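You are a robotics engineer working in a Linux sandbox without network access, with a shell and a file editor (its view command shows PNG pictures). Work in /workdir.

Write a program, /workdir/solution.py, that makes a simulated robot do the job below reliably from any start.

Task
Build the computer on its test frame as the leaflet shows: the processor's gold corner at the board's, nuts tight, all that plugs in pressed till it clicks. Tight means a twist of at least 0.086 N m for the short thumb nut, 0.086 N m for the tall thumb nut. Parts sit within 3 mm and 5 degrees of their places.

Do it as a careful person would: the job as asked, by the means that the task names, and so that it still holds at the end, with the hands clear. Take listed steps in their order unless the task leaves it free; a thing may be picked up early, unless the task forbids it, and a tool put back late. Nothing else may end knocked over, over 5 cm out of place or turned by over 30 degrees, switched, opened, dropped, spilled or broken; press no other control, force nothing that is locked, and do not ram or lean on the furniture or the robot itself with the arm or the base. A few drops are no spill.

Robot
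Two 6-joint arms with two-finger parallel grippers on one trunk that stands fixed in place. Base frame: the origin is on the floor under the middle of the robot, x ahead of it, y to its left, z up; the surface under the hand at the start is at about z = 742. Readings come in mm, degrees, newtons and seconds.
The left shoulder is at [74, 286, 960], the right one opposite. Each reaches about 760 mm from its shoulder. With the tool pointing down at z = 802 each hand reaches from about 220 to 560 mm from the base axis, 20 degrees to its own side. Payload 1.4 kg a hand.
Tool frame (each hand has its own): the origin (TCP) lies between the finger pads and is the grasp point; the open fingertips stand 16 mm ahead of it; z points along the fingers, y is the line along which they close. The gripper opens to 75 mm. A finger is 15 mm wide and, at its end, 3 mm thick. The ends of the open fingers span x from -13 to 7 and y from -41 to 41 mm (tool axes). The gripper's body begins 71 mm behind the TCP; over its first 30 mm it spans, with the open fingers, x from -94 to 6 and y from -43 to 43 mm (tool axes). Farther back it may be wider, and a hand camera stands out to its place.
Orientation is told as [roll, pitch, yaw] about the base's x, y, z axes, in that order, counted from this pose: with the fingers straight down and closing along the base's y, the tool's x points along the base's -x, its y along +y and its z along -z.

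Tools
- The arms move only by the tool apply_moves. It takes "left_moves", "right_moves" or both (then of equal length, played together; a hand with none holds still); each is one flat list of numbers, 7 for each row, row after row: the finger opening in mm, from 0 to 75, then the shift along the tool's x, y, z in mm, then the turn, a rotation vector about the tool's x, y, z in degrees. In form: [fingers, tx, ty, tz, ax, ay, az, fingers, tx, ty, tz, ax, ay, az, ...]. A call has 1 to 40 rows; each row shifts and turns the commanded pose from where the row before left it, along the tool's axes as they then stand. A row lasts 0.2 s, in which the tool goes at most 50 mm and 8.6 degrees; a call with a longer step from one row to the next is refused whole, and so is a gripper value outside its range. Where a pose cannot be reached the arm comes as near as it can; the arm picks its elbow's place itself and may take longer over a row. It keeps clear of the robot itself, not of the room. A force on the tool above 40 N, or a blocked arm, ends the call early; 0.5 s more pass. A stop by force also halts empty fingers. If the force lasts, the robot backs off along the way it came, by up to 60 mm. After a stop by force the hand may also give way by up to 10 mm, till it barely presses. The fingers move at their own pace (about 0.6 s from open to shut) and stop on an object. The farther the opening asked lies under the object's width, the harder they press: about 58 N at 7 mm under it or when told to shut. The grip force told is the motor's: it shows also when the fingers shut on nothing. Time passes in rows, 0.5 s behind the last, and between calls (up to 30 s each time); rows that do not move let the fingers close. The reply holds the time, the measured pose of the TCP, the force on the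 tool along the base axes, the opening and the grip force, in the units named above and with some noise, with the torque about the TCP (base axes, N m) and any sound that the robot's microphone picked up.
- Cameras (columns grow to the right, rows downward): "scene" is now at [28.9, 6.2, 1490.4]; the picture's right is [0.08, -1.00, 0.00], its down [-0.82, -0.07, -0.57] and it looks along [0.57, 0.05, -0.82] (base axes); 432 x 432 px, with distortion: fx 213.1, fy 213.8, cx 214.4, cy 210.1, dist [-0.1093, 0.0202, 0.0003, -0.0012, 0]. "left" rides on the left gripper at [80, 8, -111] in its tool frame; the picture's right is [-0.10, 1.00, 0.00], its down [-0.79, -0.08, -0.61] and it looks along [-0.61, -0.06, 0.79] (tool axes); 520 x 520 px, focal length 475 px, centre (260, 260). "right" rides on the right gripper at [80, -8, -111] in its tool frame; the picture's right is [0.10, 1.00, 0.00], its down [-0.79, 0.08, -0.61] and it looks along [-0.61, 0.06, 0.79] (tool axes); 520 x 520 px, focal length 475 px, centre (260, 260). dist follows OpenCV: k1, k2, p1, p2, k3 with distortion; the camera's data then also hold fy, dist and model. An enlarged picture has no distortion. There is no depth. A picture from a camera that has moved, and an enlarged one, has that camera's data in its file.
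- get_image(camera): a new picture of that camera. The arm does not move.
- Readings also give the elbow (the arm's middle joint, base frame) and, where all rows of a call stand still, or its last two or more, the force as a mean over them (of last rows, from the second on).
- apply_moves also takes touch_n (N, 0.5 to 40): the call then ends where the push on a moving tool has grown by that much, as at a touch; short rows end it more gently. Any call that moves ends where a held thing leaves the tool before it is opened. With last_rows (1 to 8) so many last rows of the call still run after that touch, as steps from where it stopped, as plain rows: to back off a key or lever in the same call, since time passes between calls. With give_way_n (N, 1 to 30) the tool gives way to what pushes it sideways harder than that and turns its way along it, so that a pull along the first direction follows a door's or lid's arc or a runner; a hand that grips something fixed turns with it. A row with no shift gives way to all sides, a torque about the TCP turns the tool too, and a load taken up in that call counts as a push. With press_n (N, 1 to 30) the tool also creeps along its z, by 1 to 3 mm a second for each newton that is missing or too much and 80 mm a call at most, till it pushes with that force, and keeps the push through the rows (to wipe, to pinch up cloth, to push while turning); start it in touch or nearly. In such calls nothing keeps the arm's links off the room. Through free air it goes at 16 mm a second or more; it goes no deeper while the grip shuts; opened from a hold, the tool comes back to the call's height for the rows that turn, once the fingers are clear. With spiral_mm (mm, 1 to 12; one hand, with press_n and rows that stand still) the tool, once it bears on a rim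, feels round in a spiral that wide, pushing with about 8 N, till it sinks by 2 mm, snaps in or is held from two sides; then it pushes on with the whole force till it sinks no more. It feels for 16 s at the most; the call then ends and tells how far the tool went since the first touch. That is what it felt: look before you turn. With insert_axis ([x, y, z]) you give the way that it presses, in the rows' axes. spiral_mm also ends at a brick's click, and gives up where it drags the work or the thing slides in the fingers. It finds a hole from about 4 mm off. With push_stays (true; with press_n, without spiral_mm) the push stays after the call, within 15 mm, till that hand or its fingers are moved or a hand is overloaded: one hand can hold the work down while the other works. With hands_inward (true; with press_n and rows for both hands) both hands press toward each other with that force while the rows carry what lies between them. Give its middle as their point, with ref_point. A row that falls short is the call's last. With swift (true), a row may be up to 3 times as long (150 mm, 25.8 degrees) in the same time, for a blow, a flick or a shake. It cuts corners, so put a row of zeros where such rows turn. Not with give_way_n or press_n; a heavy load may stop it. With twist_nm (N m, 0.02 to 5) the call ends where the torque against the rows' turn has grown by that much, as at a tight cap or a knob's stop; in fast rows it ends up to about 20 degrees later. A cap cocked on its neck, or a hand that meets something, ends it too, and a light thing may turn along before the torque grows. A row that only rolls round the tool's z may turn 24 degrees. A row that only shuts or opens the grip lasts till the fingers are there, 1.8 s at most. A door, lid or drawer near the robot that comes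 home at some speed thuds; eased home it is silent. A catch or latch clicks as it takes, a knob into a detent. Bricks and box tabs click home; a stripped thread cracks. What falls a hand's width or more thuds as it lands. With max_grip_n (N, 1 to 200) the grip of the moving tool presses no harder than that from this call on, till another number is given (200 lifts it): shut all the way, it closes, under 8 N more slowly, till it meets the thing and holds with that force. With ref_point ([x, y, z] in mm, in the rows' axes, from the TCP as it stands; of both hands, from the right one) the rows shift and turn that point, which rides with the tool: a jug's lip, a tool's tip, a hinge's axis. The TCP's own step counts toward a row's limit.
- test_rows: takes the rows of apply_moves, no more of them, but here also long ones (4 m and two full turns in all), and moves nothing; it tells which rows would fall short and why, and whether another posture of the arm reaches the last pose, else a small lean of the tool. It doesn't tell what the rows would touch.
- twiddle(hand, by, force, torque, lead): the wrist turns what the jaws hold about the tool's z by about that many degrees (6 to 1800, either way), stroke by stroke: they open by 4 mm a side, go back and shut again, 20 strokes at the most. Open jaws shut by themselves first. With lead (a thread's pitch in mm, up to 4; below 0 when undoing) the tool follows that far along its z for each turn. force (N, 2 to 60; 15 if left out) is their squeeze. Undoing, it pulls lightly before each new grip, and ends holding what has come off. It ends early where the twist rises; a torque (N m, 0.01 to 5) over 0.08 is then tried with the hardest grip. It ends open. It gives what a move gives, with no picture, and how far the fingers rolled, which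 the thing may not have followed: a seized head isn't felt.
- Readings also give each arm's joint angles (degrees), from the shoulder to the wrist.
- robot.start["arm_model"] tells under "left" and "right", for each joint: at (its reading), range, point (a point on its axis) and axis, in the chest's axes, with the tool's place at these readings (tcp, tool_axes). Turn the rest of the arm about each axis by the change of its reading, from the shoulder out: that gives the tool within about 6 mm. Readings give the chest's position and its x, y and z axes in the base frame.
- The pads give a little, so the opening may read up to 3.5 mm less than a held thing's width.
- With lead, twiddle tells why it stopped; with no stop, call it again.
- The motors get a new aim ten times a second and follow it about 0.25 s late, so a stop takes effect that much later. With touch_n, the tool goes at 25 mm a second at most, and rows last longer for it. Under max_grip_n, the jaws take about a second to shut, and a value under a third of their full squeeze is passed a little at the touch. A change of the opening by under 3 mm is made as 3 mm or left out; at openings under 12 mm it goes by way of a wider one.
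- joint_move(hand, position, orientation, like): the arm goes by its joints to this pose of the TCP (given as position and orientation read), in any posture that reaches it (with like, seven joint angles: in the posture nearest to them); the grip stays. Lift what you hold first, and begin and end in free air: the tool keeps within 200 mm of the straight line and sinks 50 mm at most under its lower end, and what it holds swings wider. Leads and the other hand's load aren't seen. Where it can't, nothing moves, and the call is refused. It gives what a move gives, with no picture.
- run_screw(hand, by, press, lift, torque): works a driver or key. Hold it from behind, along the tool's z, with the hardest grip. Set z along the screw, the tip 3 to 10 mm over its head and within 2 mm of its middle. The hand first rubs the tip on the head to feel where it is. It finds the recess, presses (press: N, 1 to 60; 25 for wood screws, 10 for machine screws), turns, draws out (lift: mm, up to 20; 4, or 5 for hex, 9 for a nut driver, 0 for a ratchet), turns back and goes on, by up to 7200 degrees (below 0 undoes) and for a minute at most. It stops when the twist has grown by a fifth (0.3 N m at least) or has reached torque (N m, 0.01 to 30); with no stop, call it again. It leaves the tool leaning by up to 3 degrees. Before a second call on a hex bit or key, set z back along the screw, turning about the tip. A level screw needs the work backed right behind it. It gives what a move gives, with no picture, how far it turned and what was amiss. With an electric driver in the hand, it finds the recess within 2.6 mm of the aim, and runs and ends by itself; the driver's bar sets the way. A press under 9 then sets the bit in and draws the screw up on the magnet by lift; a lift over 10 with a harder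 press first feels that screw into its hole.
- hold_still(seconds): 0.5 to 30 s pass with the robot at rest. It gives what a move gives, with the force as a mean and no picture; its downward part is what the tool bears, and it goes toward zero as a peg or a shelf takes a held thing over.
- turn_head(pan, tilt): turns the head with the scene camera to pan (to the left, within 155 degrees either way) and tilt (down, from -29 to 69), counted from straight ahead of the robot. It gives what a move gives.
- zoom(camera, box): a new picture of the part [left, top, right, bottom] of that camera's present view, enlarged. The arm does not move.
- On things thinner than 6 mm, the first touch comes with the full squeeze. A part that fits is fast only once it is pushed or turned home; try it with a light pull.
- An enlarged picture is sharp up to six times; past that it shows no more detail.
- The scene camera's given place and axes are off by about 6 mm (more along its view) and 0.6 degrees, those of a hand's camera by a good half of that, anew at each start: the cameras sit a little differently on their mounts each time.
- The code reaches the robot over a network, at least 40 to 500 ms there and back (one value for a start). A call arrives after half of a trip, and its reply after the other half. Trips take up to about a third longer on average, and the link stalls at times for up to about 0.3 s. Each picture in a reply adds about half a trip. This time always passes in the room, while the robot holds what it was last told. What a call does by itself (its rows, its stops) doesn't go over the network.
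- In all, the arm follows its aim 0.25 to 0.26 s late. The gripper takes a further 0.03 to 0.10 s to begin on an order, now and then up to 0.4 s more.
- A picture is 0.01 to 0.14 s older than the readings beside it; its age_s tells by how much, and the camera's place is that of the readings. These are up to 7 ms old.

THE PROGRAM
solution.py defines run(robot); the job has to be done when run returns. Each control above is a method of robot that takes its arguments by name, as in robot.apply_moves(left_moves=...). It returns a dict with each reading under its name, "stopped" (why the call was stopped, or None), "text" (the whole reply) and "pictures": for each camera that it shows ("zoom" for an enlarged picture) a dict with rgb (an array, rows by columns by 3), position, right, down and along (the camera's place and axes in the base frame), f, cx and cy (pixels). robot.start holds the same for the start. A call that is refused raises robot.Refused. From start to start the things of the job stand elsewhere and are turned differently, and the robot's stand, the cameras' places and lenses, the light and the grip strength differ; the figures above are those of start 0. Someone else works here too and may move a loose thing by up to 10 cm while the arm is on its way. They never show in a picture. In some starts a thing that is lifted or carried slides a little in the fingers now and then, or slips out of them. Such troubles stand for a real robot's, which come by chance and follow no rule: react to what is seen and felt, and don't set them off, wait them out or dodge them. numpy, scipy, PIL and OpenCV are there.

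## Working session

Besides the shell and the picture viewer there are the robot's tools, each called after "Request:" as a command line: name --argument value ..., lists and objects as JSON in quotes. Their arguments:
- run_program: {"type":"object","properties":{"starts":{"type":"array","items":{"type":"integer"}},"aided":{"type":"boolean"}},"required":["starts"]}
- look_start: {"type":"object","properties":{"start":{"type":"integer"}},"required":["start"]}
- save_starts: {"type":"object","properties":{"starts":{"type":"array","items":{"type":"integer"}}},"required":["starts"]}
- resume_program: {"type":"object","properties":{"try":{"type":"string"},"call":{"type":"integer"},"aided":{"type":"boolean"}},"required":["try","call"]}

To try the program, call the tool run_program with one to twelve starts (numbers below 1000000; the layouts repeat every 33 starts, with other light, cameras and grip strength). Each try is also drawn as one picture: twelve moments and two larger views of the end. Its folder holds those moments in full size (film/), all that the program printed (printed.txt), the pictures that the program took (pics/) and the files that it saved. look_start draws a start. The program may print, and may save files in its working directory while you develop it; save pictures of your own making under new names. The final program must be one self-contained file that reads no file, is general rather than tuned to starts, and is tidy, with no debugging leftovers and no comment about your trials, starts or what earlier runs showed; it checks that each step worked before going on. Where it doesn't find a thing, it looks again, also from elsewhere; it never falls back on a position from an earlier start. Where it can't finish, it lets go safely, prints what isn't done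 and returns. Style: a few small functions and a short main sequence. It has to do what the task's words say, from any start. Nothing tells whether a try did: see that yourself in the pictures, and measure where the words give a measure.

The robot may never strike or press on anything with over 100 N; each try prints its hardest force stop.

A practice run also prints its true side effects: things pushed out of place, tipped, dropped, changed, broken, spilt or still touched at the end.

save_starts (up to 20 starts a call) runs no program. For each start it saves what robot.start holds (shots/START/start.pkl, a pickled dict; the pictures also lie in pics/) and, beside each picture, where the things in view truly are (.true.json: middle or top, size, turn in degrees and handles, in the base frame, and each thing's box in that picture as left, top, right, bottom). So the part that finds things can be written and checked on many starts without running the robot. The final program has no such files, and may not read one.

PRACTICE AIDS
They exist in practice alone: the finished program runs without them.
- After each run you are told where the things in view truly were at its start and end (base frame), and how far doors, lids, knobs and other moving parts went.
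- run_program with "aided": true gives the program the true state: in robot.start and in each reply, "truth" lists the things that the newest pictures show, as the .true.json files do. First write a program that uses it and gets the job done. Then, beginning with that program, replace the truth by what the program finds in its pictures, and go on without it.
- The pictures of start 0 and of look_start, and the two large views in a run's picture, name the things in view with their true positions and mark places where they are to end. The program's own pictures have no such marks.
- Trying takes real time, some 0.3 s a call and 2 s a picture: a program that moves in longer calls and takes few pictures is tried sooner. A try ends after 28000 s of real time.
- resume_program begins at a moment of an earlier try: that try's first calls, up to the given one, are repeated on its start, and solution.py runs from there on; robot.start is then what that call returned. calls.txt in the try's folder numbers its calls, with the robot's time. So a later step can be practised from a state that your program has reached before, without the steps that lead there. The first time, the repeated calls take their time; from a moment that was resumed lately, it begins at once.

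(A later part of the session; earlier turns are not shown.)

```bash
cd /workdir; cat src/60_arm.py src/65_bench.py src/70_find.py
```

```text
# ---------------------------------------------------------------- moving the arms

class Trouble(Exception):
    """A step did not go as planned."""


class Arm(Hand):
    """A hand that can be moved. Its aim, the commanded joints, has to lead the joints by a bias, by their drag and for its load."""

    def __init__(self, bench, side):
        super().__init__(bench.world, side)
        self.bench, self.load, self.opening, self.checks, self.misses, self.adrift = bench, None, 75., 0, 0, False
        self.read(bench.robot.start)
        self.aim, self.bias, self.drag, self.vague = self.joints, np.zeros(6), np.zeros(6), 9.

    def read(self, reply):
        reading = shift(*reply[self.side + '_position'])
        reading[:3, :3] = Rotation.from_euler('xyz', reply[self.side + '_orientation'], degrees=True).as_matrix() * [-1, 1, -1]
        self.take(reading)
        self.gap, self.force = reply[self.side + '_finger_gap'], np.array(reply[self.side + '_contact_force'])

    def other(self):
        return next(arm for arm in self.bench.arms if arm is not self)

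    def tip(self):
        return apply(self.pose(), TIP * Z)

    def steps(self, aims, pace=1.):
        """The aims with enough between them that each is one row from the one before."""
        found, last = [], self.aim
        for aim in np.clip(aims, RANGES[:, 0] + 1, RANGES[:, 1] - 1):
            step = jacobian(self.side, last) @ (aim - last) / pace
            count = int(max(norm(step[:3]) / 40, norm(step[3:]) / 8.1, abs(aim - last).max() / 12 / pace)) + 1
            found += list(np.linspace(last, aim, count + 1)[1:])
            last = aim
        return found

    def rows(self, aims):
        poses = chain(self.side, np.array([self.aim, *aims]))[0]
        return [round(float(v), 4) for step in inv(poses[:-1]) @ poses[1:] for v in (self.opening, *step[:3, 3], *turn_of(step))]

    def follow(self, aims, expected=None, **options):
        return self.bench.play({self: self.steps(aims, 2.5 if options.get('swift') else 1)}, expected, **options)

    def grip(self, opening, force=200):
        self.opening = opening
        self.follow([self.aim], max_grip_n=force)

    def release(self):
        self.load = None
        self.grip(self.opening or opening_for(self.gap + 1))

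    def line(self, *poses):
        """The joints along the straight ways from pose to pose."""
        found = [self.pose()]
        for pose in poses:
            start, step = found[-1], step_to(found[-1], pose)
            count = int(max(norm(step[:3]) / 15, norm(step[3:]) / 5)) + 1
            found += [about(start[:3, 3], step * (k + 1) / count) @ start for k in range(count)]
        return self.joints_at(np.array(found[1:]))

    def holding(self, joints):
        """The aim that holds the arm, with its load, at these joints."""
        if not self.load:
            return joints + self.bias
        middle = apply(chain(self.side, joints)[0] @ self.load.local, self.load.kind.middle)
        return joints + self.bias + lead(self.side, joints, self.load.kind.weight * Z, middle)

    def led(self, way):
        """The aims that bring the joints along a way."""
        aims = []
        for last, joints in zip([self.joints, *way], way):
            self.drag = np.where(abs(joints - last) > .03, DRAG * np.sign(joints - last), self.drag)
            aims.append(self.holding(joints) + self.drag)
        return aims

    def move(self, way, first=(), **options):
        """Leads the joints along a way, after some first aims, and learns the bias from where they stop."""
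        start = self.place()
        self.follow([*first, *self.led(way)], **options)
        self.vague += .25 + (norm(self.place() - start) / 70) ** 2
        self.vague /= self.vague + 1
        self.bias = (self.bias + self.vague * (self.aim - self.drag - self.holding(self.joints))).clip(-9, 9)

    def glide(self, *poses):
        self.move(self.line(*poses))

    def reach(self, pose, within, times=3):
        """Glides to a pose, again if the fingertips are not within so many mm of their place."""
        for _ in range(times):
            if norm(apply(pose, TIP * Z) - self.tip()) > within:
                self.glide(pose)

    def land(self, poses, force, point):
        """Glides through the poses and at the last presses straight down with a force, at a point."""
        aims = self.led(self.line(*poses))
        self.follow(aims + [aims[-1] + lead(self.side, self.joints, -share * force * Z, point) for share in (0, .5, 1)])

    def push(self, pose, force, point):
        """Pushes with a force at a point, as if the hand were to stay in this pose. Tells whether the arm could."""
        aim = self.holding(self.joints_at(pose)) + lead(self.side, self.joints, force, point)
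        reply = self.follow(np.linspace(self.aim, aim, 5)[1:], 'out of reach|stopped')
        return not reply['stopped'] and 'out of reach' not in reply['text']

    def lift(self, height):
        """Goes straight up, also with a new load, and there sets the robot's commanded pose anew if it may be off."""
        goal = shift(z=height) @ self.pose()
        for _ in range(4):
            self.vague += 9
            self.move(self.line(goal), expected='out of reach')
            if self.place()[2] > goal[2, 3] - max(8, height / 4):
                break
        else:
            raise Trouble(f'the {self.side} hand is caught')
        if self.adrift:
            aim, pose, self.adrift = self.joints, chain(self.side, self.joints)[0], False
            angles = Rotation.from_matrix(pose[:3, :3] * [-1, 1, -1]).as_euler('xyz', degrees=True)
            self.bench.call('joint_move', hand=self.side, position=pose[:3, 3].tolist(), orientation=angles.tolist(),
                            like=np.insert(aim, 2, 0).tolist())
            self.aim, self.bias = aim, self.bias + aim - self.holding(self.joints)

    def route(self, pose):
        """The joints on a way up, over everything and down to a pose."""
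        goal, heights = self.joints_at(pose), self.bench.heights(self.load, *self.bench.arms)
        points = np.concatenate(hand_dots(self.opening if not self.load else self.gap)
                                + ((apply(self.load.local, self.load.kind.dots),) if self.load else ()))
        poses = np.array([self.pose_at(q) for q in np.linspace(self.joints, goal, int(abs(goal - self.joints).max() / 3) + 3)])
        height = poses[:, 2, 3] + np.maximum(20 - heights.headroom(poses, points, 18), 0)
        poses[:, 2, 3] = np.minimum(np.maximum.accumulate(height), np.maximum.accumulate(height[::-1])[::-1])
        over = self.joints_at(poses)
        over = np.r_[over[:1], over[:-1:2], over[-1:], over[-1:]]
        down = [shift(z=z) @ pose for z in np.arange(0, max(poses[-1, 2, 3] - pose[2, 3], 1), 25)[::-1]]
        return np.clip(np.r_[self.line(poses[0]), over, self.joints_at(np.array(down))], RANGES[:, 0] + 3, RANGES[:, 1] - 3)

    def travel(self, pose):
        self.vague += 2
        self.move(self.route(pose))
        if self.load:
            self.load.loosen((.5, .1, .5, .3, 1, .3), self.pose(), self.place())

    def park(self):
        pose = shift(150, 520 * SIDE[self.side], 1000) @ turn(z=40 * SIDE[self.side]) @ OVER
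        if norm(pose[:3, 3] - self.place()) > 40:
            self.travel(pose)


# ---------------------------------------------------------------- the bench: the robot and all that it knows

class Part(Thing):
    """One part of the computer. It has no shape in the world while it is not known where it is."""

    def __init__(self, world, kind):
        super().__init__(world, kind.name, None)
        self.kind, self.stray, self.fitted = kind, True, False

    def holder(self):
        return self.parent if isinstance(self.parent, Hand) else None

    def put(self, parent, local, doubt, stray=False):
        self.settle(parent, local, doubt)
        self.solids, self.stray = self.kind.solids, stray

    def unsettle(self):
        super().unsettle()
        if not self.holder() and self.kind is not BOARD:
            self.loosen((2, 2, 1.5, 4, 4, 4))

    def middle(self):
        return apply(self.pose(), self.kind.middle)

    def turn_round(self, views, margin):
        """Corrects the part's pose if its colours show that it is the other way round. Tells whether they do."""
        scene, pose = self.world.bodies([self]), self.pose()
        for twin in self.kind.twins:
            votes = sum((favour(view, scene, self.solids, pose, pose @ twin) for view in views), [])
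            note('  twin', len(votes), sum(votes) / (len(votes) + 20))
            if sum(votes) / (len(votes) + 20) > margin:
                self.local, margin = inv(self.base()) @ pose @ twin, sum(votes) / (len(votes) + 20)
        return not np.allclose(pose, self.pose())

    def level(self):
        """Turns a round part that lies about its own axis, so that its y is level."""
        up = self.pose()[2, :3]
        if len(self.kind.turns) > 4 and abs(up[2]) < .9:
            self.local = self.local @ turn(z=np.degrees(np.arctan2(up[1], up[0])))


class Bench:
    def __init__(self, robot):
        self.robot, self.world, self.clicks, self.attempt = robot, World(), 0, 0
        self.arms = [Arm(self, side) for side in SIDE]
        self.head, self.table, self.frame, *self.trays = (
            Thing(self.world, name, None) for name in ('head', 'table', 'frame', 'left tray', 'right tray'))
        self.chest, self.parts = Thing(self.world, 'chest', CHEST), []
        for tray, homes in zip(self.trays, (LEFT_HOMES, RIGHT_HOMES)):
            for kind, home in homes:
                self.parts.append(Part(self.world, kind))
                self.parts[-1].settle(tray, home, (1, 1, .3, .1, .1, .5) if kind in (BOARD, PROCESSOR) else (.7, 1, .4, .7, 2.5, 1))
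                self.parts[-1].stray = False
        self.parts += [Part(self.world, kind) for kind in STRAYS]
        self.board = self.parts[0]
        self.lenses = {name: {**picture, 'size': len(picture['rgb'])} for name, picture in robot.start['pictures'].items()}

    def call(self, name, **arguments):
        reply = getattr(self.robot, name)(**arguments)
        for arm in self.arms if 'left_position' in reply else ():
            arm.read(reply)
        words = re.findall(r'\w+', reply.get('text', ''))
        self.clicks += ('snap' in words) - ('pop' in words)
        return reply

    def play(self, aims, expected=None, **options):
        """Leads one arm or both through their aims. Raises Trouble if the robot stops early or falls short, unless that is expected."""
        count = max(map(len, aims.values()))
        aims = {arm: list(way) + [way[-1]] * (count - len(way)) for arm, way in aims.items()}
        for first in range(0, count, 40):
            rows = {arm.side + '_moves': arm.rows(way[first:first + 40]) for arm, way in aims.items()}
            reply = self.call('apply_moves', **rows, **options)
            short = re.search(r'out of reach.*?row (\d+)', reply['text'])
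            for arm, way in aims.items():
                arm.aim = way[first:first + (int(short[1]) if short else 40)][-1]
                arm.adrift |= bool(short or reply['stopped'])
                if reply['stopped']:
                    arm.aim, arm.bias, arm.vague = arm.joints, np.zeros(6), 9.
                    arm.adrift = 'now the measured one' not in reply['text']
            self.check_loads()
            if short or reply['stopped']:
                if expected and re.search(expected, reply['text']):
                    break
                raise Trouble(reply['stopped'] or 'a pose was out of reach')
        return reply

    def check_loads(self):
        """Raises Trouble if a part has slipped out of a hand, and then takes it to lie right below."""
        for arm in self.arms:
            if arm.load and arm.gap < .8:
                part, arm.load = arm.load, None
                fall = self.heights(part, self.chest, *self.arms).headroom(part.pose()[None], part.kind.feet, -2)[0]
                part.put(None, shift(z=-fall) @ part.pose(), (3,) * 6, stray=True)
                raise Trouble(f'the {part.name} has slipped out of the hand')

    def heights(self, *without):
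        return Heights(self.world.bodies(without))

    def face_table(self):
        self.call('turn_head', pan=0, tilt=60)
        self.head.settle(None, self.picture().told, (5, 5, 8, .6, .6, .6))

    def picture(self, arm=None, points=None):
        """A view of a hand's camera (the head's if none), enlarged round these points if there are any."""
        name, camera = (arm.side, arm.camera) if arm else ('scene', self.head)
        if points is None:
            view = View(self.call('get_image', camera=name)['pictures'][name], camera)
        else:
            view = View(self.call('zoom', camera=name, box=self.box_round(name, camera, points))['pictures']['zoom'], camera)
        if arm:
            arm.take(view.told @ inv(MOUNT[name]))
        view.pose = camera.pose()
        return view

    def pixels_of(self, name, camera, points):
        lens, local = self.lenses[name], apply(inv(camera.pose()), points)
        flat, (k1, k2, *_) = local[:, :2] / np.maximum(local[:, 2:], 1), lens.get('dist', (0, 0))
        square = (flat ** 2).sum(1, keepdims=True)
        return [lens['cx'], lens['cy']] + lens['f'] * flat * (1 + k1 * square + k2 * square ** 2), lens['size']

    def box_round(self, name, camera, points):
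        pixels, size = self.pixels_of(name, camera, points)
        pixels = pixels.clip(0, size)
        least = size / 2 * max(self.lenses[name]['f'] / norm(points.mean(0) - camera.place()) / 6.5, .18)
        half = min(max(np.ptp(pixels, axis=0).max() / 2 + size / 25, least), size / 2)
        centre = np.clip((pixels.min(0) + pixels.max(0)) / 2, half, size - half)
        return [float(v) for v in np.r_[centre - half, centre + half]]

    def look(self, arm):
        """Learns from the large things in a hand camera's view where the camera is, and where they are. Gives the view."""
        view, hands = self.picture(arm), [body for hand in self.arms for body in hand.bodies()]
        found = [self.world.observe(view, thing) for thing in (self.frame, self.board, *self.trays) if thing.solids
                 and not isinstance(thing.parent, Arm) and len(outline(view, thing.bodies(), hands)[0]) > 150]
        arm.misses = 0 if any(found) else arm.misses + (0 in found)
        if arm.misses == 2:
            raise Trouble(f'the {arm.side} hand has lost its bearings')
        if not arm.load and arm.gap > 14 and arm.checks < 6:
            arm.checks += bool(self.world.observe(view, arm, bodies=arm.bodies()[:2]))
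        return view

    def examine(self, arm, part, parent=None, seat=None, firm=False):
        """Fits a part to an enlarged picture, after the parent if that has a seat for it. Gives the view if the part is there."""
        points = apply(part.pose(), part.kind.points)
        if parent:
            points = np.r_[points, apply(parent.pose() @ seat, grid(-25, 26, -25, 26, 50))]
        view = self.picture(arm, points)
        if parent:
            self.world.observe(view, parent, self.frame, firm=firm)
        return view if self.world.observe(view, part, firm=firm) else None

    def overview(self):
        """A sharp view of the whole table from the head."""
        (low, high), pictures = np.sort(self.pixels_of('scene', self.head, grid(165, 790, -580, 600, 20, TABLE_TOP))[0], 0)[[0, -1]], []
        size = self.lenses['scene']['size']
        side = max(size / 6, (high[1] - low[1]) / 2 + 4)
        for left in np.linspace(low[0], high[0] - side, int((high[0] - low[0]) / (side - 8)) + 1).clip(0, size - side):
            for top in (low[1], high[1] - side):
                box = [float(v) for v in (left, top, left + side, top + side)]
                pictures.append(self.call('zoom', camera='scene', box=box)['pictures']['zoom'])
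        return mosaic(pictures, self.head)


# ---------------------------------------------------------------- finding the things

def survey(bench):
    """With the arms aside, finds the mat, the trays, the frame and every part whose place is not known."""
    for arm in bench.arms:
        arm.park()
    view = bench.overview()
    if not bench.table.solids:
        bench.table.solids, bench.table.local = TABLE, find_mat(view)
    x, y = bench.table.place()[:2]
    for thing, solids, turns, places in (
            (bench.trays[0], LEFT_TRAY, range(-110, -69, 4), grid(x + 130, x + 450, y - 280, y, 8, 748)),
            (bench.trays[1], RIGHT_TRAY, range(-110, -69, 4), grid(x + 80, x + 380, y - 760, y - 460, 8, 748)),
            (bench.frame, FRAME, range(0, 360, 6), grid(x + 80, x + 400, y - 580, y - 240, 12, 749))):
        if not (thing.solids and bench.world.observe(view, thing)):
            place_anew(bench, view, thing, solids, np.array([shift(*p) @ turn(z=a) for p in places for a in turns]))
    bench.table.local = find_mat(view)
    for least, part in itertools.product((.25, .12), bench.parts):
        if not part.solids:
            spot(bench, part, [view], least=least)


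def place_anew(bench, view, thing, solids, poses):
    """Searches a view for a tray or the frame, with the parts on it."""
    riders = [part for part in bench.parts if part.rides_on(thing)]
    whole = solids + sum((placed(inv(thing.pose()) @ part.pose(), part.kind.solids) for part in riders), [])
    merit, pose = seek([Evidence(view, bench.world.bodies([thing, *riders]))], Looks(whole), poses, (9, 9, 3, .2, .2, 3), lambda _: [0], tries=3)
    if merit < .05:
        raise Trouble(f'the {thing.name} is not in sight')
    for part in riders:
        part.solids = part.kind.solids
    thing.solids = solids
    thing.settle(None, shift(*view.on_level(view.project(pose[:3, 3])[0], poses[0, 2, 3])) @ turn(z=yaw_of(pose)), (4, 4, .3, .05, .05, 1))
    bench.world.observe(view, thing)


@functools.cache
def looks_of(kind):
    return Looks(kind.solids, len(kind.turns))


def scatter(kind, places, heights, leans):
    """Poses in which a part may have come to rest at these places, as on a level top or leaning by about one of the leans."""
    random, count = np.random.default_rng(0), len(places)
    lean = random.normal(size=(count, 3)) * random.choice(leans, (count, 1))
    turns = Rotation.from_rotvec(lean, degrees=True) * Rotation.from_rotvec(random.uniform(0, 360, (count, 1)) * Z, degrees=True)
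    poses = np.array([UP, *kind.rests, *kind.rests[1:2]])[random.integers(len(kind.rests[1:2] + kind.rests) + 1, size=count)]
    poses[:, :3, :3] = turns.as_matrix() @ poses[:, :3, :3]
    poses[:, :3, 3] = places - poses[:, :3, :3] @ kind.middle
    for half, margin in zip(np.array_split(poses, 2), (-4, 0)):
        half[:, 2, 3] -= heights.headroom(half, kind.feet, margin)
    return poses


def spot(bench, part, views, near=None, within=0, least=.12):
    """Searches the views for a part, on the whole table or near a point. Tells whether it is found."""
    kind, looks, (x, y, _) = part.kind, looks_of(part.kind), bench.table.place()
    evidence = [Evidence(view, bench.world.bodies([part])) for view in views]
    heights = bench.heights(part, bench.chest, *bench.arms)

    def unlikely(poses):
        sunk, afloat = (sign * heights.headroom(poses, kind.feet, 4 * sign) for sign in (-1, 1))
        level = (poses[:, 2, :3] @ kind.ups.T).max(1)
        beyond = (abs((poses @ np.r_[kind.middle, 1])[:, :2] - (x + MAT_DEPTH / 2, y - MAT_WIDTH / 2)) - (MAT_DEPTH / 2, MAT_WIDTH / 2)).max(1)
        return ((np.maximum(sunk, afloat) - 2).clip(0) / 10) ** 2 + .12 * (1 - level.clip(0) ** 12) + (beyond - 14).clip(0) / 40

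    places = grid(x - 10, x + MAT_DEPTH + 5, y - MAT_WIDTH, y + 18, 2) if near is None else near + grid(-within, within, -within, within, 2)
    places[:, 2] = heights.at(places, -4)
    places = places[places[:, 2] < TABLE_TOP + 30] if near is None else places
    odds = sum(e.suggests(looks, places + min(kind.size / 5, 25) * Z) for e in evidence) ** 2 + 1e-6
    places = np.random.default_rng(0).choice(places, 30000, p=odds / odds.sum())
    poses = scatter(kind, places, heights, (0, 0, 0, 10) if near is None else (0, 8, 20, 40))
    merit, pose = seek(evidence, looks, poses, (*[kind.size / 25 + 1] * 3, 9, 9, 9), unlikely, [part.pose()] * bool(part.solids))
    if merit > least:
        part.put(views[-1].camera, inv(views[-1].pose) @ pose, (1.5, 1.5, 1.5, 3, 3, 3), stray=True)
        part.hand_to(None)
    return merit > least
```

```bash
cd /workdir; cat src/75_plan.py
```

```text
# ---------------------------------------------------------------- choosing how to hold and carry a part

PAD = grid(-4.5, 5, -9, TIP - 1, 1.5)[:, [0, 2, 1]]
Hold = collections.namedtuple('Hold', 'arm tool width')  # the tool's pose is in the part's axes
Way = collections.namedtuple('Way', 'cost holds goal meeting', defaults=(None, None, None))


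@functools.cache
def holds(kind):
    """The ways to hold a kind of part: the tool's poses in the part's axes, the widths there and how poor each hold is."""
    found = []
    for point, axis, width in kind.pinches:
        fingers = np.concatenate(hand_dots(width + 1.5)[:2] + (PALM_DOTS,))
        for angle, way, bite in itertools.product(range(0, 360, 5), (1, -1), (0, 2, 4, 7, 11)):
            along = apply(turn(*axis * angle), np.roll(axis, 1))
            if (kind.ups @ along).min() > -.5 or axis is Z and len(kind.turns) > 4 and angle:
                continue
            pose = shift(*(point - (TIP - bite) * along))
            pose[:3, :3] = np.c_[np.cross(way * axis, along), way * axis, along]
            touch = apply(pose, PAD)[np.all([kind.within(apply(pose, PAD + s * (width / 2 - .8) * Y)) for s in (1, -1)], 0)]
            if len(touch) > 3 and not kind.within(apply(pose, fingers)).any():
                tight = any(kind.within(apply(pose, fingers + off)).any() for off in (4 * X, -4 * X, 2 * Z))
                found.append((pose, width, 10 / len(touch) + 100 / len(touch) ** 2 + bite / 40 + 2 * tight
                              + norm((touch.mean(0) - kind.middle)[:2]) / 40))
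    return tuple(map(np.array, zip(*found)))


def reach_cost(arm, poses, heights, gaps):
    """The cost of having the tool at each of these poses, and of lifting it from there."""
    cost = 3 * (1 + poses[:, 2, 2]) + np.maximum(*(strain(arm.joints_at(shift(z=z) @ poses)) for z in (0, 50)))
    for gap in gaps:
        cost[cost < 6] += heights.squeeze(poses[cost < 6], gap) / len(gaps)
    return np.where(cost < 6, cost, np.inf)


def fitting_cost(arm, kind, seat, poses, heights):
    """The cost of fitting a part with the tool in each of these poses: for a poor view of its foot and for a poor push."""
    cameras, foot = poses @ arm.camera.local, seat[:3, 3] + (kind.entry + 2) * Z
    sight = unit(foot - cameras[:, :3, 3])
    cost = (1.5 * heights.sight(foot[None], cameras[:, :3, 3])[1] + 1.5 * ((sight * cameras[:, :3, 2]).sum(1) < .9)
            + (.3 - norm(sight[:, :2], axis=1)).clip(0) * kind.middle[2] / 5)
    if not kind.clicks:
        return cost
    joints = arm.joints_at(poses)
    give = lead(arm.side, joints, -27 * Z, foot)
    aims = chain(arm.side, joints + give)[0]
    body = distance_to(CHEST, BODY_DOTS[::3] @ aims[:, :3, :3].transpose(0, 2, 1) + aims[:, None, :3, 3]).min(1)
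    return (cost + ((abs(give).max(1) - 10).clip(0) / 3) ** 2 + strain(joints + give).clip(max=4) + (8 - body).clip(0, 16) / 4
            + norm((poses @ np.r_[0, 0, TIP - 4, 1] - seat[:, 3])[:, :2], axis=1) / 30)


def options(arm, kind, tools, widths, pose, heights, seated=False):
    """For each hold, the cost of having the part in this pose with it, and the turn of the part that suits it best."""
    poses = pose @ kind.turns[:, None] @ tools
    askew = abs(poses[..., 2, 1])
    upright, cost = (poses[..., 2, 2] < -.5) & (askew < (.3 if len(kind.turns) > 4 else .6)), np.full(poses.shape[:2], np.inf)
    for width in np.unique(widths):
        chosen = upright & (widths == width)
        cost[chosen] = reach_cost(arm, poses[chosen], heights, (opening_for(width), width)) + 5 * askew[chosen]
    if seated and np.isfinite(cost).any():
        cost[np.isfinite(cost)] += fitting_cost(arm, kind, pose, poses[np.isfinite(cost)], heights)
    return cost.min(0), kind.turns[cost.argmin(0)]


def clearance(first, first_gap, second, second_gap, every=1):
    """For pairs of tool poses, how far the two grippers are from each other; less for their bodies than for their tips."""
    room = np.inf
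    for step, gap, other_gap in ((inv(first) @ second, second_gap, first_gap), (inv(second) @ first, first_gap, second_gap)):
        for points, spare in zip(hand_dots(gap), (0, 3, 10)):
            moved = np.float32(points[::every]) @ np.float32(step[:, :3, :3]).transpose(0, 2, 1) + np.float32(step[:, None, :3, 3])
            moved[..., 1] = abs(moved[..., 1])
            room = np.minimum(room, np.minimum(distance_to(PALM + WRIST, moved), distance_to(FINGER_BULK, moved - other_gap / 2 * Y)).min(1) - spare)
    return room


def meeting_for(giver, taker, kind, heights):
    """The cost and the part's pose for passing it from one hold to the other."""
    poses = np.tile(np.eye(4), (4000, 1, 1))
    poses[:, :3, :3] = Rotation.random(len(poses), 0).as_matrix()
    poses[:, :3, 3] = np.random.default_rng(0).uniform((340, -60, 880), (440, 60, 950), (len(poses), 3)) - poses[:, :3, :3] @ kind.middle
    cost = (1 - poses[:, 2, 2]) * norm(kind.middle) / 40
    for hold in (giver, taker):
        tools = poses @ hold.tool
        inward = -tools[:, 1, 2] * SIDE[hold.arm.side]
        cost += np.where(inward > .3, 1 - inward + tools[:, 2, 2].clip(0) * 2, np.inf)
        for back in (0, 100):
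            cost += strain(hold.arm.joints_at(tools @ shift(z=-back))) / 2
            free = np.flatnonzero(cost < 6)
            cost[free[heights.headroom(tools[free] @ shift(z=-back), BODY_DOTS, 18) < 25]] = np.inf
    cost += np.where(apart(*((hold.arm.shoulder, poses @ hold.tool) for hold in (giver, taker))) > 140, 0, np.inf)
    return (cost.min(), poses[cost.argmin()]) if cost.min() < 6 else (np.inf, None)


class Planner:
    """Finds the best way to bring one part to a pose: in one hand, from hand to hand, or by setting it down on the way.

    After trouble, its liking for the holds varies at random, and it tires of the hold that a hand may already have."""

    def __init__(self, bench, part, seat=None, without=None):
        self.bench, self.part, self.kind, self.heights, self.known = bench, part, part.kind, bench.heights(part, without, *bench.arms), {}
        self.start, self.seat, (self.tools, self.widths, self.poor) = part.pose(), seat, holds(part.kind)
        whim = np.random.default_rng(bench.attempt).normal(size=(3, 4)) * (1.5, 1.5, 1.5, .05)
        self.poor = self.poor + .5 * min(bench.attempt, 3) * (1 + np.sin((self.tools[:, :3] * whim).sum((1, 2))))
        if part.holder():
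            self.tools, self.widths = np.r_[self.tools, [inv(part.local) @ shift(z=-1.5)]], np.r_[self.widths, part.holder().gap + 1]
            self.poor = np.r_[self.poor, 0]

    def options(self, arm, pose):
        key, last = (arm, pose.tobytes()), np.arange(len(self.tools)) == len(holds(self.kind)[0])
        if pose is self.start and self.part.holder():
            return np.where(last & (arm is self.part.holder()), 0, np.inf), np.tile(UP, (len(last), 1, 1))
            cost, turns = options(arm, self.kind, self.tools, self.widths, pose, self.heights, pose is self.seat)
            self.known[key] = cost + self.poor / 2 + last * (pose is self.seat) * 12 * (self.bench.attempt % 2 == 0), turns

    def least(self, pose):
        """The least cost of having the part in this pose."""
        return min(self.options(arm, pose)[0].min() for arm in self.bench.arms)

    def direct(self, start, goal):
        ways = []
        for arm in self.bench.arms:
            (first, taken), (second, left) = self.options(arm, start), self.options(arm, goal)
            k = (first + second).argmin()
            ways.append(Way(first[k] + second[k], [Hold(arm, taken[k] @ self.tools[k], self.widths[k])], goal @ left[k] @ inv(taken[k])))
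        return min(ways, key=lambda way: way.cost)

    def passed(self, start, goal, giver, taker):
        tools, widths, poor, random = self.tools, self.widths, self.poor, np.random.default_rng(0)
        (first, taken), (second, left) = self.options(giver, start), self.options(taker, goal)
        if not np.isfinite(first.min() + second.min()):
            return Way(np.inf)
        a, b = (random.choice(len(tools), 60000, p=np.exp(-c) / np.exp(-c).sum()) for c in (first, second))
        turns = self.kind.turns[random.integers(len(self.kind.turns), size=len(a))]
        mine, yours = taken[a] @ tools[a], turns @ tools[b]
        roomy = ((mine[:, :3, 2] * yours[:, :3, 2]).sum(1) < .6) & (norm((mine - yours) @ (*WRIST_MIDDLE, 1), axis=1) > 145)
        cost = np.where(roomy & (roomy.cumsum() <= 3000), 2 + first[a] + second[b] + (poor[a] + poor[b]) / 2, np.inf)
        for count, every, spare in ((3000, 9, (0, 0)), (700, 3, (0, 11)), (200, 1, (0, 11)), (200, 1, (11, 0))):
            best = np.argsort(cost)[:count]
            best, before, cost = best[np.isfinite(cost[best])], cost, np.full(len(a), np.inf)
            for gaps in set(zip(widths[a[best]], widths[b[best]])):
                k = best[(widths[a[best]] == gaps[0]) & (widths[b[best]] == gaps[1])]
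                room = clearance(mine[k], gaps[0] + spare[0], yours[k], gaps[1] + spare[1], every)
                cost[k] = before[k] + np.where(room > 2, 1.5 / room.clip(2), np.inf)
        ways = [Way(np.inf)]
        for k in np.argsort(cost)[:min(30, np.isfinite(cost).sum())]:
            pair = Hold(giver, mine[k], widths[a[k]]), Hold(taker, yours[k], widths[b[k]])
            more, meeting = meeting_for(*pair, self.kind, self.heights)
            ways.append(Way(cost[k] + more / 2, pair, goal @ left[b[k]] @ inv(turns[k]), meeting))
            if sum(way.meeting is not None for way in ways) == 4:
                break
        return min(ways, key=lambda way: way.cost)

    def leg(self, start, goal, bound=np.inf):
        way = self.direct(start, goal)
        for giver, taker in itertools.permutations(self.bench.arms if self.kind.weight < 3 else (), 2):
            if self.options(giver, start)[0].min() + self.options(taker, goal)[0].min() + 4 < min(way.cost, bound):
                way = min(way, self.passed(start, goal, giver, taker), key=lambda way: way.cost)
        return way

    def rests(self, kept_free=()):
        """Poses on the mat or a tray in which the part could be set down, with room round it."""
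        kind, (x, y, _) = self.kind, self.bench.table.place()
        if kind is BOARD:
            yield from (self.bench.trays[0].pose() @ LEFT_HOMES[0][1] @ turn(z=angle) for angle in (0, 90, 180, 270))
        heights = Heights(self.bench.world.bodies([self.part, *self.bench.arms]) + [
            (block(-160, 160, -116, 116, 0, 9, BLACK), pose) for pose in (self.bench.frame.pose(), *kept_free)])
        places = grid(max(x + 35, 230), x + MAT_DEPTH, y - MAT_WIDTH + 35, y, 8)
        places[:, 2] = heights.at(places)
        places = places[(places[:, 2] - heights.at(places, -min(np.ptp(kind.points[:, :2]) / 2 + 8, 24)) < 1) & (places[:, 2] < TABLE_TOP + 9)]
        far = np.sort([norm((places - arm.shoulder)[:, :2], axis=1) for arm in self.bench.arms], 0)
        for rest in kind.rests:
            for angle in np.arange(0, 360 / len(kind.turns) if abs(rest[2, 2]) > .9 else 360, 45):
                points = apply(turn(z=angle) @ rest, kind.dots) * [1, 1, 0]
                points = points[np.unique(points // 10, axis=0, return_index=True)[1]]
                cost = (far[0] - 420).clip(0) / 60 + (far[1] - 520).clip(0) / 200 + (300 - places[:, 0]).clip(0) / 60
                for margin, over, price in ((10, 1, np.inf), (18, 8, 1), (35, 15, 1), (60, 30, 1)):
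                    cost += np.where(heights.at(places[:, None] + points, margin).max(1) > places[:, 2] + over, price, 0)
                for _ in range(4):
                    if np.isfinite(cost).any():
                        place = places[cost.argmin()]
                        cost[norm(places - place, axis=1) < 80] = np.inf
                        yield shift(*place) @ turn(z=angle) @ rest

    def to_seat(self, fair):
        """The way to the seat or, if that costs more than is fair, maybe to a resting place from which the seat is easily reached."""
        start, seat = self.start, self.seat
        best = self.leg(start, seat)
        if best.cost > fair and self.least(seat) + 5 < best.cost:
            for rest in sorted(self.rests(), key=lambda rest: sum(
                    min(self.direct(*ends).cost, 7 + self.least(rest)) for ends in ((start, rest), (rest, seat))))[:8]:
                first = self.leg(start, rest, best.cost - 4)
                cost = first.cost + 2 + (self.leg(rest, seat, best.cost - first.cost - 2).cost if first.cost + 4 < best.cost else np.inf)
                best = first._replace(cost=cost) if cost < best.cost else best
        return best

    def to_rest(self, kept_free=()):
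        """The way to a resting place."""
        rests = list(self.rests(kept_free))
        best = min((self.direct(self.start, rest) for rest in rests), key=lambda way: way.cost, default=Way(np.inf))
        for rest in rests:
            best = best if np.isfinite(best.cost) else self.leg(self.start, rest)
        if not np.isfinite(best.cost):
            raise Trouble(f'there is no place for the {self.part.name}')
        return best


def swept(bench, part, moves):
    """Whether the frame would touch a part if it were drawn by each of these moves."""
    points = apply(part.pose(), part.kind.dots[::5]) - moves[:, None, None] * np.linspace(.1, 1, 7)[:, None, None]
    return (abs(apply(inv(bench.frame.pose()), points)[..., :2]) < (162, 118)).all(-1).any((1, 2))


def best_move(bench):
    """How to draw the frame, past the trays, so that the hands reach its seats best."""
    frame, (front, _, _) = bench.frame.pose(), bench.table.place()
    seats = np.array([apply(frame @ BOARD_SEAT if on_board else frame, seat[:3, 3]) for _, on_board, seat in STEPS])
    kinds = [kind for kind, _, _ in STEPS]
    trays = Heights([body for tray in bench.trays for body in tray.bodies()])
    moves = np.r_[[0 * Z], grid(-260, 1, -120, 121, 6)]
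    way = apply(frame, dots(FRAME[:1], 10)) + moves[:, None, None] * np.linspace(.2, 1, 5)[:, None, None]
    blocked = ((trays.at(way, 5) > TABLE_TOP).sum((1, 2))
               + 1.5 * sum(swept(bench, part, moves) for part in bench.parts if part.solids and not part.parent))
    moved = seats + moves[:, None]
    left, right = (norm((moved - arm.shoulder)[..., :2], axis=2) for arm in bench.arms)
    awkward = (np.minimum(left, right) - 440).clip(0) ** 2 + 3 * (275 - moved[..., 0]).clip(0) ** 2
    heavy = (left[:, kinds.index(BOARD)] - 490).clip(0) ** 2 + (right[:, kinds.index(SUPPLY)] - 540).clip(0) ** 2
    cost = awkward @ [3 if kind in NUTS else 1 for kind in kinds] / 2000 + heavy / 100 + norm(moves, axis=1) / 200 + moves.any(1) * (3 + 5 * blocked)
    cost[1:][way[1:, -1, :, 0].min(1) < front + 3] = np.inf
    return moves[cost.argmin()]


def handles(bench, move):
    """A hold on the frame for each hand, on either side of the line along which it is to move."""
    (tools, widths, _), frame, costs = holds(TEST_FRAME), bench.frame.pose(), []
    heights = Heights(bench.world.bodies([bench.frame, *bench.arms]) + [(FRAME[:1], pose) for pose in (frame, shift(*move) @ frame)])
    for arm in bench.arms:
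        aside = apply(frame, tools[:, :3, 3] + TIP * tools[:, :3, 2]) - frame[:3, 3]
        aside = aside @ unit(np.cross(move, Z)) * SIDE[arm.side]
        cost = sum(options(arm, TEST_FRAME, tools, widths, shift(*part * move) @ frame, heights)[0] for part in (0, 1)) + 100 / aside.clip(1)
        depth = tools[:, 2, 3] + TIP * tools[:, 2, 2]
        whim = np.random.default_rng(bench.attempt).random(len(tools)) * bench.attempt
        costs.append(cost + abs(depth - np.where(widths > 12, 12, 7)) / 4 + whim)
    a, b = (np.ravel(k) for k in np.meshgrid(*(np.argsort(cost)[:60] for cost in costs)))
    cost = costs[0][a] + costs[1][b] + np.where(clearance(tools[a], 26, tools[b], 26, 5) > 12, 0, np.inf)
    cost += (190 - apart(*((arm.shoulder, shift(*move) @ frame @ tools[k]) for arm, k in zip(bench.arms, (a, b))))).clip(0) / 8
    if not np.isfinite(cost.min()):
        raise Trouble('the hands cannot take hold of the frame')
    return [Hold(arm, tools[k[cost.argmin()]], widths[k[cost.argmin()]]) for arm, k in zip(bench.arms, (a, b))]
```

```bash
cd /workdir; cat src/80_skills.py
```

```text
# ---------------------------------------------------------------- looking closely

def outlooks(arm, points, heights, distances, pitches):
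    """Tool poses in which the arm's camera faces some points: the poses, their costs, the camera's offsets and the lines of sight."""
    targets = [shift(*-apply(shift(80, 0, -111) @ turn(y=-27), distance * Z)) for distance in distances]
    poses = np.array([shift(*points.mean(0)) @ turn(z=yaw) @ turn(x=sway) @ turn(y=pitch) @ OVER @ target
                      for yaw in range(0, 360, 15) for sway in (-30, 0, 30) for pitch in pitches for target in targets])
    cost = reach_cost(arm, shift(z=-20) @ poses, heights, [75])
    cost += np.random.default_rng(arm.bench.attempt).random(len(cost)) * min(arm.bench.attempt, 3)
    poses, cost = poses[np.isfinite(cost)], cost[np.isfinite(cost)]
    eyes = (poses @ arm.camera.local)[:, :3, 3]
    lines, blocked = heights.sight(points, eyes)
    return poses, cost + 4 * blocked, eyes - points.mean(0), lines


def viewpoints(bench, arms, point, count, distance):
    """One of the arms and tool poses from which its camera sees a point, from well different sides."""
    heights, found = bench.heights(*bench.arms), []
    for arm in arms:
        poses, cost, eyes, _ = outlooks(arm, (point + 4 * Z)[None], heights, (distance, distance + 65), (-40, -20, 0, 20))
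        if len(poses):
            cost, total, chosen = cost + norm(eyes, axis=1) / 60 + 3 * (.7 - unit(eyes)[:, 2]).clip(0), 0, []
            for _ in range(count):
                total, chosen = total + cost.min(), chosen + [poses[cost.argmin()]]
                cost = cost + 12 * (unit(eyes) @ unit(eyes[cost.argmin()]) - .4).clip(0)
            found.append((total, arm, chosen))
    return min(found, key=lambda f: f[0], default=(0, None, []))[1:]


def look_from(arm, pose):
    arm.opening = 75
    arm.travel(pose)
    return arm.bench.look(arm)


def calibrate(bench, arms):
    """Has each of these hands look at the frame and at its tray, to learn anew where it truly is."""
    for arm in arms:
        arm.other().park()
        arm.forget()
        arm.misses, tray = 0, bench.trays[bench.arms.index(arm)]
        for thing, count in ((bench.frame, 2), (tray, 1)):
            for pose in viewpoints(bench, [arm], apply(thing.pose(), thing.solids[0].points.mean(0)), count, 380)[1]:
                look_from(arm, pose)


def post_watcher(bench, part, pose):
    """Sends the free hand to where it sees a held part at this pose from the side. Gives the arms that can then see it."""
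    arm, other, tool, points = part.holder(), part.holder().other(), pose @ inv(part.local), apply(pose, part.kind.dots)
    points = points[np.argsort(points[:, 2])[np.linspace(0, len(points) // 2, 10).astype(int)]]
    poses, cost, eyes, lines = outlooks(other, points, bench.heights(part, *bench.arms), (300, 380, 465), (-45, -30, -15, 0))
    hidden = np.any([distance_to(solids, apply(inv(at), lines)) < 2 for solids, at in gripper(tool, arm.gap)], (0, 3))
    cost += 4 * hidden.mean(1) + norm(eyes, axis=1) / 200 + 4 * (unit(eyes) @ unit((tool @ arm.camera.local)[:3, 3] - points.mean(0))) ** 2
    order = np.argsort(cost)
    for k in order[apart((arm.shoulder, tool), (other.shoulder, poses[order])) > 200][:40]:
        way = np.array([other.pose_at(joints) for joints in other.route(poses[k])[::-3]])
        if apart((arm.shoulder, tool), (other.shoulder, way)).min() > 200 and clearance(tool[None], 75, way, 75, 7).min() > 45:
            note('  watcher', cost[k], eyes[k])
            look_from(other, poses[k])
            return other, arm
    return arm,


def inspect(bench, part):
    """Looks at a stray part from two sides and finds anew how it lies, there or nearby. Tells whether it is found."""
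    for _ in range(3):
        middle, size, wide, close = part.middle(), part.kind.size, [], []
        arm, poses = viewpoints(bench, bench.arms, middle, 2, max(190, 1.65 * size + 60))
        for pose in poses:
            arm.other().park()
            wide.append(look_from(arm, pose))
            close.append(bench.picture(arm, middle + (size / 2 + 18) * np.r_[np.eye(3), -np.eye(3)]))
        if close and spot(bench, part, close, middle, 18 + size / 6):
            part.turn_round(close, 0)
            if bench.world.observe(close[-1], part) != 0:
                part.stray = False
                return True
        if not (wide and spot(bench, part, wide, middle, 115)):
            break
    return False


def find(bench, part):
    """Makes sure where a stray part is: about where it was, else wherever the head or a hand sees it."""
    last, (x, y, z) = part.middle(), bench.table.place()
    if part.solids and bench.attempt % 3 < 2 and inspect(bench, part):
        return
    part.solids = None
    survey(bench)
    if part.solids and inspect(bench, part):
        return
    for point in sorted(grid(x + 60, x + MAT_DEPTH, y - MAT_WIDTH + 70, y, 170, z), key=lambda point: norm(point - last)):
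        arm, poses = viewpoints(bench, bench.arms, point, 1, 330)
        for pose in poses:
            arm.other().park()
            part.solids = None
            if spot(bench, part, [look_from(arm, pose)], point, 115) and inspect(bench, part):
                return
    part.solids = None
    raise Trouble(f'the {part.name} is not in sight')


# ---------------------------------------------------------------- taking parts, passing them on and setting them down

def close_on(bench, part, hold):
    """Shuts the fingers on a part, which from then on moves with the hand."""
    arm = hold.arm
    arm.grip(0)
    if not max(hold.width - 4.5, 1) < arm.gap < hold.width + 1.5:
        part.stray = not part.holder()
        raise Trouble(f'the fingers missed the {part.name}')
    part.hand_to(arm)
    part.loosen((.3, 2, .3, 3, 1, 3), arm.pose(), arm.place())
    bench.world.impose(part, arm, arm.pose() @ inv(hold.tool), (50, .15, 50, .4, 50, .4), arm.pose() @ shift(z=8))
    arm.load = part


def take(bench, part, hold):
    """Picks a part up."""
    arm = hold.arm

    def grasp(height):
        tool = part.pose() @ hold.tool
        return shift(*height * (Z - tool[2, 1] * tool[:3, 1])) @ tool

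    arm.other().park()
    arm.opening = opening_for(hold.width)
    tips = np.concatenate(hand_dots(arm.opening)[:2])
    above = 3 - bench.heights(*bench.arms).headroom(grasp(0)[None], tips, 6)[0].clip(max=0)
    arm.travel(grasp(above + 25))
    bench.look(arm)
    view = bench.examine(arm, part)
    if not view or part.turn_round([view], .3):
        part.stray = True
        raise Trouble(f'the {part.name} is not as it was')
    arm.glide(grasp(above))
    bench.examine(arm, part)
    arm.reach(grasp(above), 2.5)
    arm.glide(grasp(-.7))
    bench.examine(arm, part)
    arm.reach(grasp(-.7), 1.5, 1)
    if step_to(grasp(0), arm.pose())[2] > 3:
        part.stray = True
        raise Trouble(f'the fingers do not get down beside the {part.name}')
    arm.reach(grasp(-.7), 1.5, 2)
    if bench.heights(part, *bench.arms).headroom(grasp(0)[None], tips, 0)[0] < 2:
        arm.land([arm.pose()], 1.5, arm.tip())
    note('  grasp off', step_to(grasp(0), arm.pose()))
    close_on(bench, part, hold)
    under = CHEST_FRONT + 12 - apply(part.pose(), part.kind.points)[:, 0].min()
    if under > 0:
        arm.glide(shift(z=12) @ arm.pose(), shift(under, 0, 12) @ arm.pose())
    arm.lift(45)


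def pass_on(bench, part, hold, meeting):
    """Passes a part from the hand that holds it to the other."""
    giver, taker = part.holder(), hold.arm
    taker.park()
    giver.travel(meeting @ inv(part.local))
    bench.examine(giver, part)
    taker.opening = opening_for(hold.width)
    taker.travel(part.pose() @ hold.tool @ shift(z=-100))
    try:
        for back in (45, 22, 0):
            taker.glide(part.pose() @ hold.tool @ shift(z=-back))
            if not any([bench.examine(taker, part), bench.examine(giver, part)]) and back == 45:
                part.stray = True
                raise Trouble(f'the {part.name} is not seen in the hand')
        taker.reach(part.pose() @ hold.tool, 1.5)
        note('  pass off', step_to(part.pose() @ hold.tool, taker.pose()))
        close_on(bench, part, hold)
    finally:
        free = giver if taker.load else taker
        free.release()
        free.glide(free.pose() @ shift(z=-100))
        free.park()


def fetch(bench, part, way):
    if not part.holder():
        take(bench, part, way.holds[0])
    if way.meeting is not None:
        pass_on(bench, part, way.holds[1], way.meeting)


def let_go(bench, part, parent):
    """Opens the hand without a push on the part, which stays on the parent, and draws the hand up."""
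    arm = part.holder()
    part.hand_to(parent)
    part.loosen((.7, .7, .7, 1.5, 1.5, 1.5))
    arm.load = None
    arm.push(arm.pose(), -Z, part.place())
    arm.release()
    arm.lift(50)


def set_down(bench, part, pose):
    arm = part.holder()
    arm.other().park()
    arm.travel(shift(z=25) @ pose @ inv(part.local))
    bench.look(arm)
    bench.examine(arm, part)
    arm.glide(shift(z=6) @ pose @ inv(part.local))
    arm.land([shift(z=-1) @ pose @ inv(part.local)], 2, part.middle())
    part.stray = True
    let_go(bench, part, None)


def put_aside(bench, part, kept_free=()):
    """Takes a part to a free place, not under any of these poses of the frame."""
    if part.stray:
        find(bench, part)
    part.level()
    way = Planner(bench, part).to_rest(kept_free)
    fetch(bench, part, way)
    set_down(bench, part, way.goal)


def make_room(bench, part):
    """Takes away the loose neighbour that most keeps the hands from a part."""
    def cost(other):
        planner = Planner(bench, part, without=other)
        return planner.least(planner.start)

    near = [other for other in bench.parts if other.solids and not other.fitted and 0 < norm(other.middle() - part.middle()) < 250]
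    other = min(near, key=lambda other: cost(other) + other.kind.weight / 4, default=None)
    if not cost(other) < cost(None) - .3:
        raise Trouble(f'no way is free to take the {part.name} to its seat')
    put_aside(bench, other, [shift(*part.place())])


def bring(bench, part, parent, seat):
    """Gets a part into a hand that can take it to its seat. Gives the seat, turned as suits that hand."""
    for fair in (10, 15, 25, 50):
        if part.stray:
            find(bench, part)
        part.level()
        goal = parent.pose() @ seat
        way = Planner(bench, part, goal).to_seat(fair)
        if not np.isfinite(way.cost):
            make_room(bench, part)
            continue
        note('way', [(h.arm.side, h.width, h.tool[:3, 3], round(180 - tilt_of(part.pose() @ h.tool))) for h in way.holds], way.cost, way.goal[:3, 3])
        fetch(bench, part, way)
        if norm(way.goal[:3, 3] - goal[:3, 3]) < 1:
            return seat @ inv(goal) @ way.goal
        set_down(bench, part, way.goal)
    raise Trouble(f'the {part.name} does not come to hand')


# ---------------------------------------------------------------- drawing the frame within reach

def draw_frame(bench, move):
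    """Draws the frame over the mat with both hands, pulling the harder the more it lags."""
    frame, pair = bench.frame, handles(bench, move)
    note('handles', move, [(h.width, h.tool[:3, 3], round(180 - tilt_of(h.tool))) for h in pair])
    bench.arms[1].park()
    for arm, tool, width in pair:
        arm.opening = opening_for(width + 2)
        for go, height in ((arm.travel, 45), (arm.glide, 20)):
            go(shift(z=height) @ frame.pose() @ tool)
            bench.look(arm)
        arm.reach(frame.pose() @ tool, 2)
    for arm in bench.arms:
        arm.grip(0)
    if not all(width - 4.5 < arm.gap < width + 2 for arm, _, width in pair):
        raise Trouble('the fingers missed the frame')
    starts, before, pulls = [arm.pose() for arm in bench.arms], np.array([arm.tip() for arm in bench.arms]), [6 * unit(move)] * 2
    for share in np.r_[np.linspace(0, 1, int(norm(move) / 20) + 2)[1:], 1, 1]:
        aims = [arm.joints_at(shift(*share * move) @ start) + arm.bias + lead(arm.side, arm.joints, pull, arm.tip())
                for arm, start, pull in zip(bench.arms, starts, pulls)]
        bench.play({arm: np.linspace(arm.aim, aim, 5)[1:] for arm, aim in zip(bench.arms, aims)})
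        after = np.array([arm.tip() for arm in bench.arms])
        lags = (before + share * move - after) * [1, 1, 0]
        pulls = (pulls + .05 * lags).clip(-13, 13)
        if share == 1 and norm(lags, axis=1).max() < 5:
            break
    note('  lag', *lags, *pulls)
    angle = np.degrees(np.arcsin(np.cross(unit(before[1] - before[0]), unit(after[1] - after[0]))[2]))
    frame.local = about(before.mean(0), np.r_[(after - before).mean(0)[:2], 0, 0, 0, angle]) @ frame.local
    frame.loosen((3, 3, .2, .05, .05, 1.5))
    for arm in bench.arms:
        arm.push(arm.pose(), 0 * Z, arm.tip())
        arm.release()
    for arm in bench.arms:
        arm.lift(60)
        bench.look(arm)


def bring_frame_near(bench):
    """Clears the frame's way and draws it nearer, as long as that helps."""
    for _ in range(3):
        move = best_move(bench)
        if not move.any() or bench.attempt > 3:
            return
        for part in bench.parts:
            if part.holder() or part.solids and not part.parent and swept(bench, part, move[None])[0]:
                put_aside(bench, part, [shift(*share * move) @ bench.frame.pose() for share in (.25, .5, .75, 1)])
        draw_frame(bench, move)
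```

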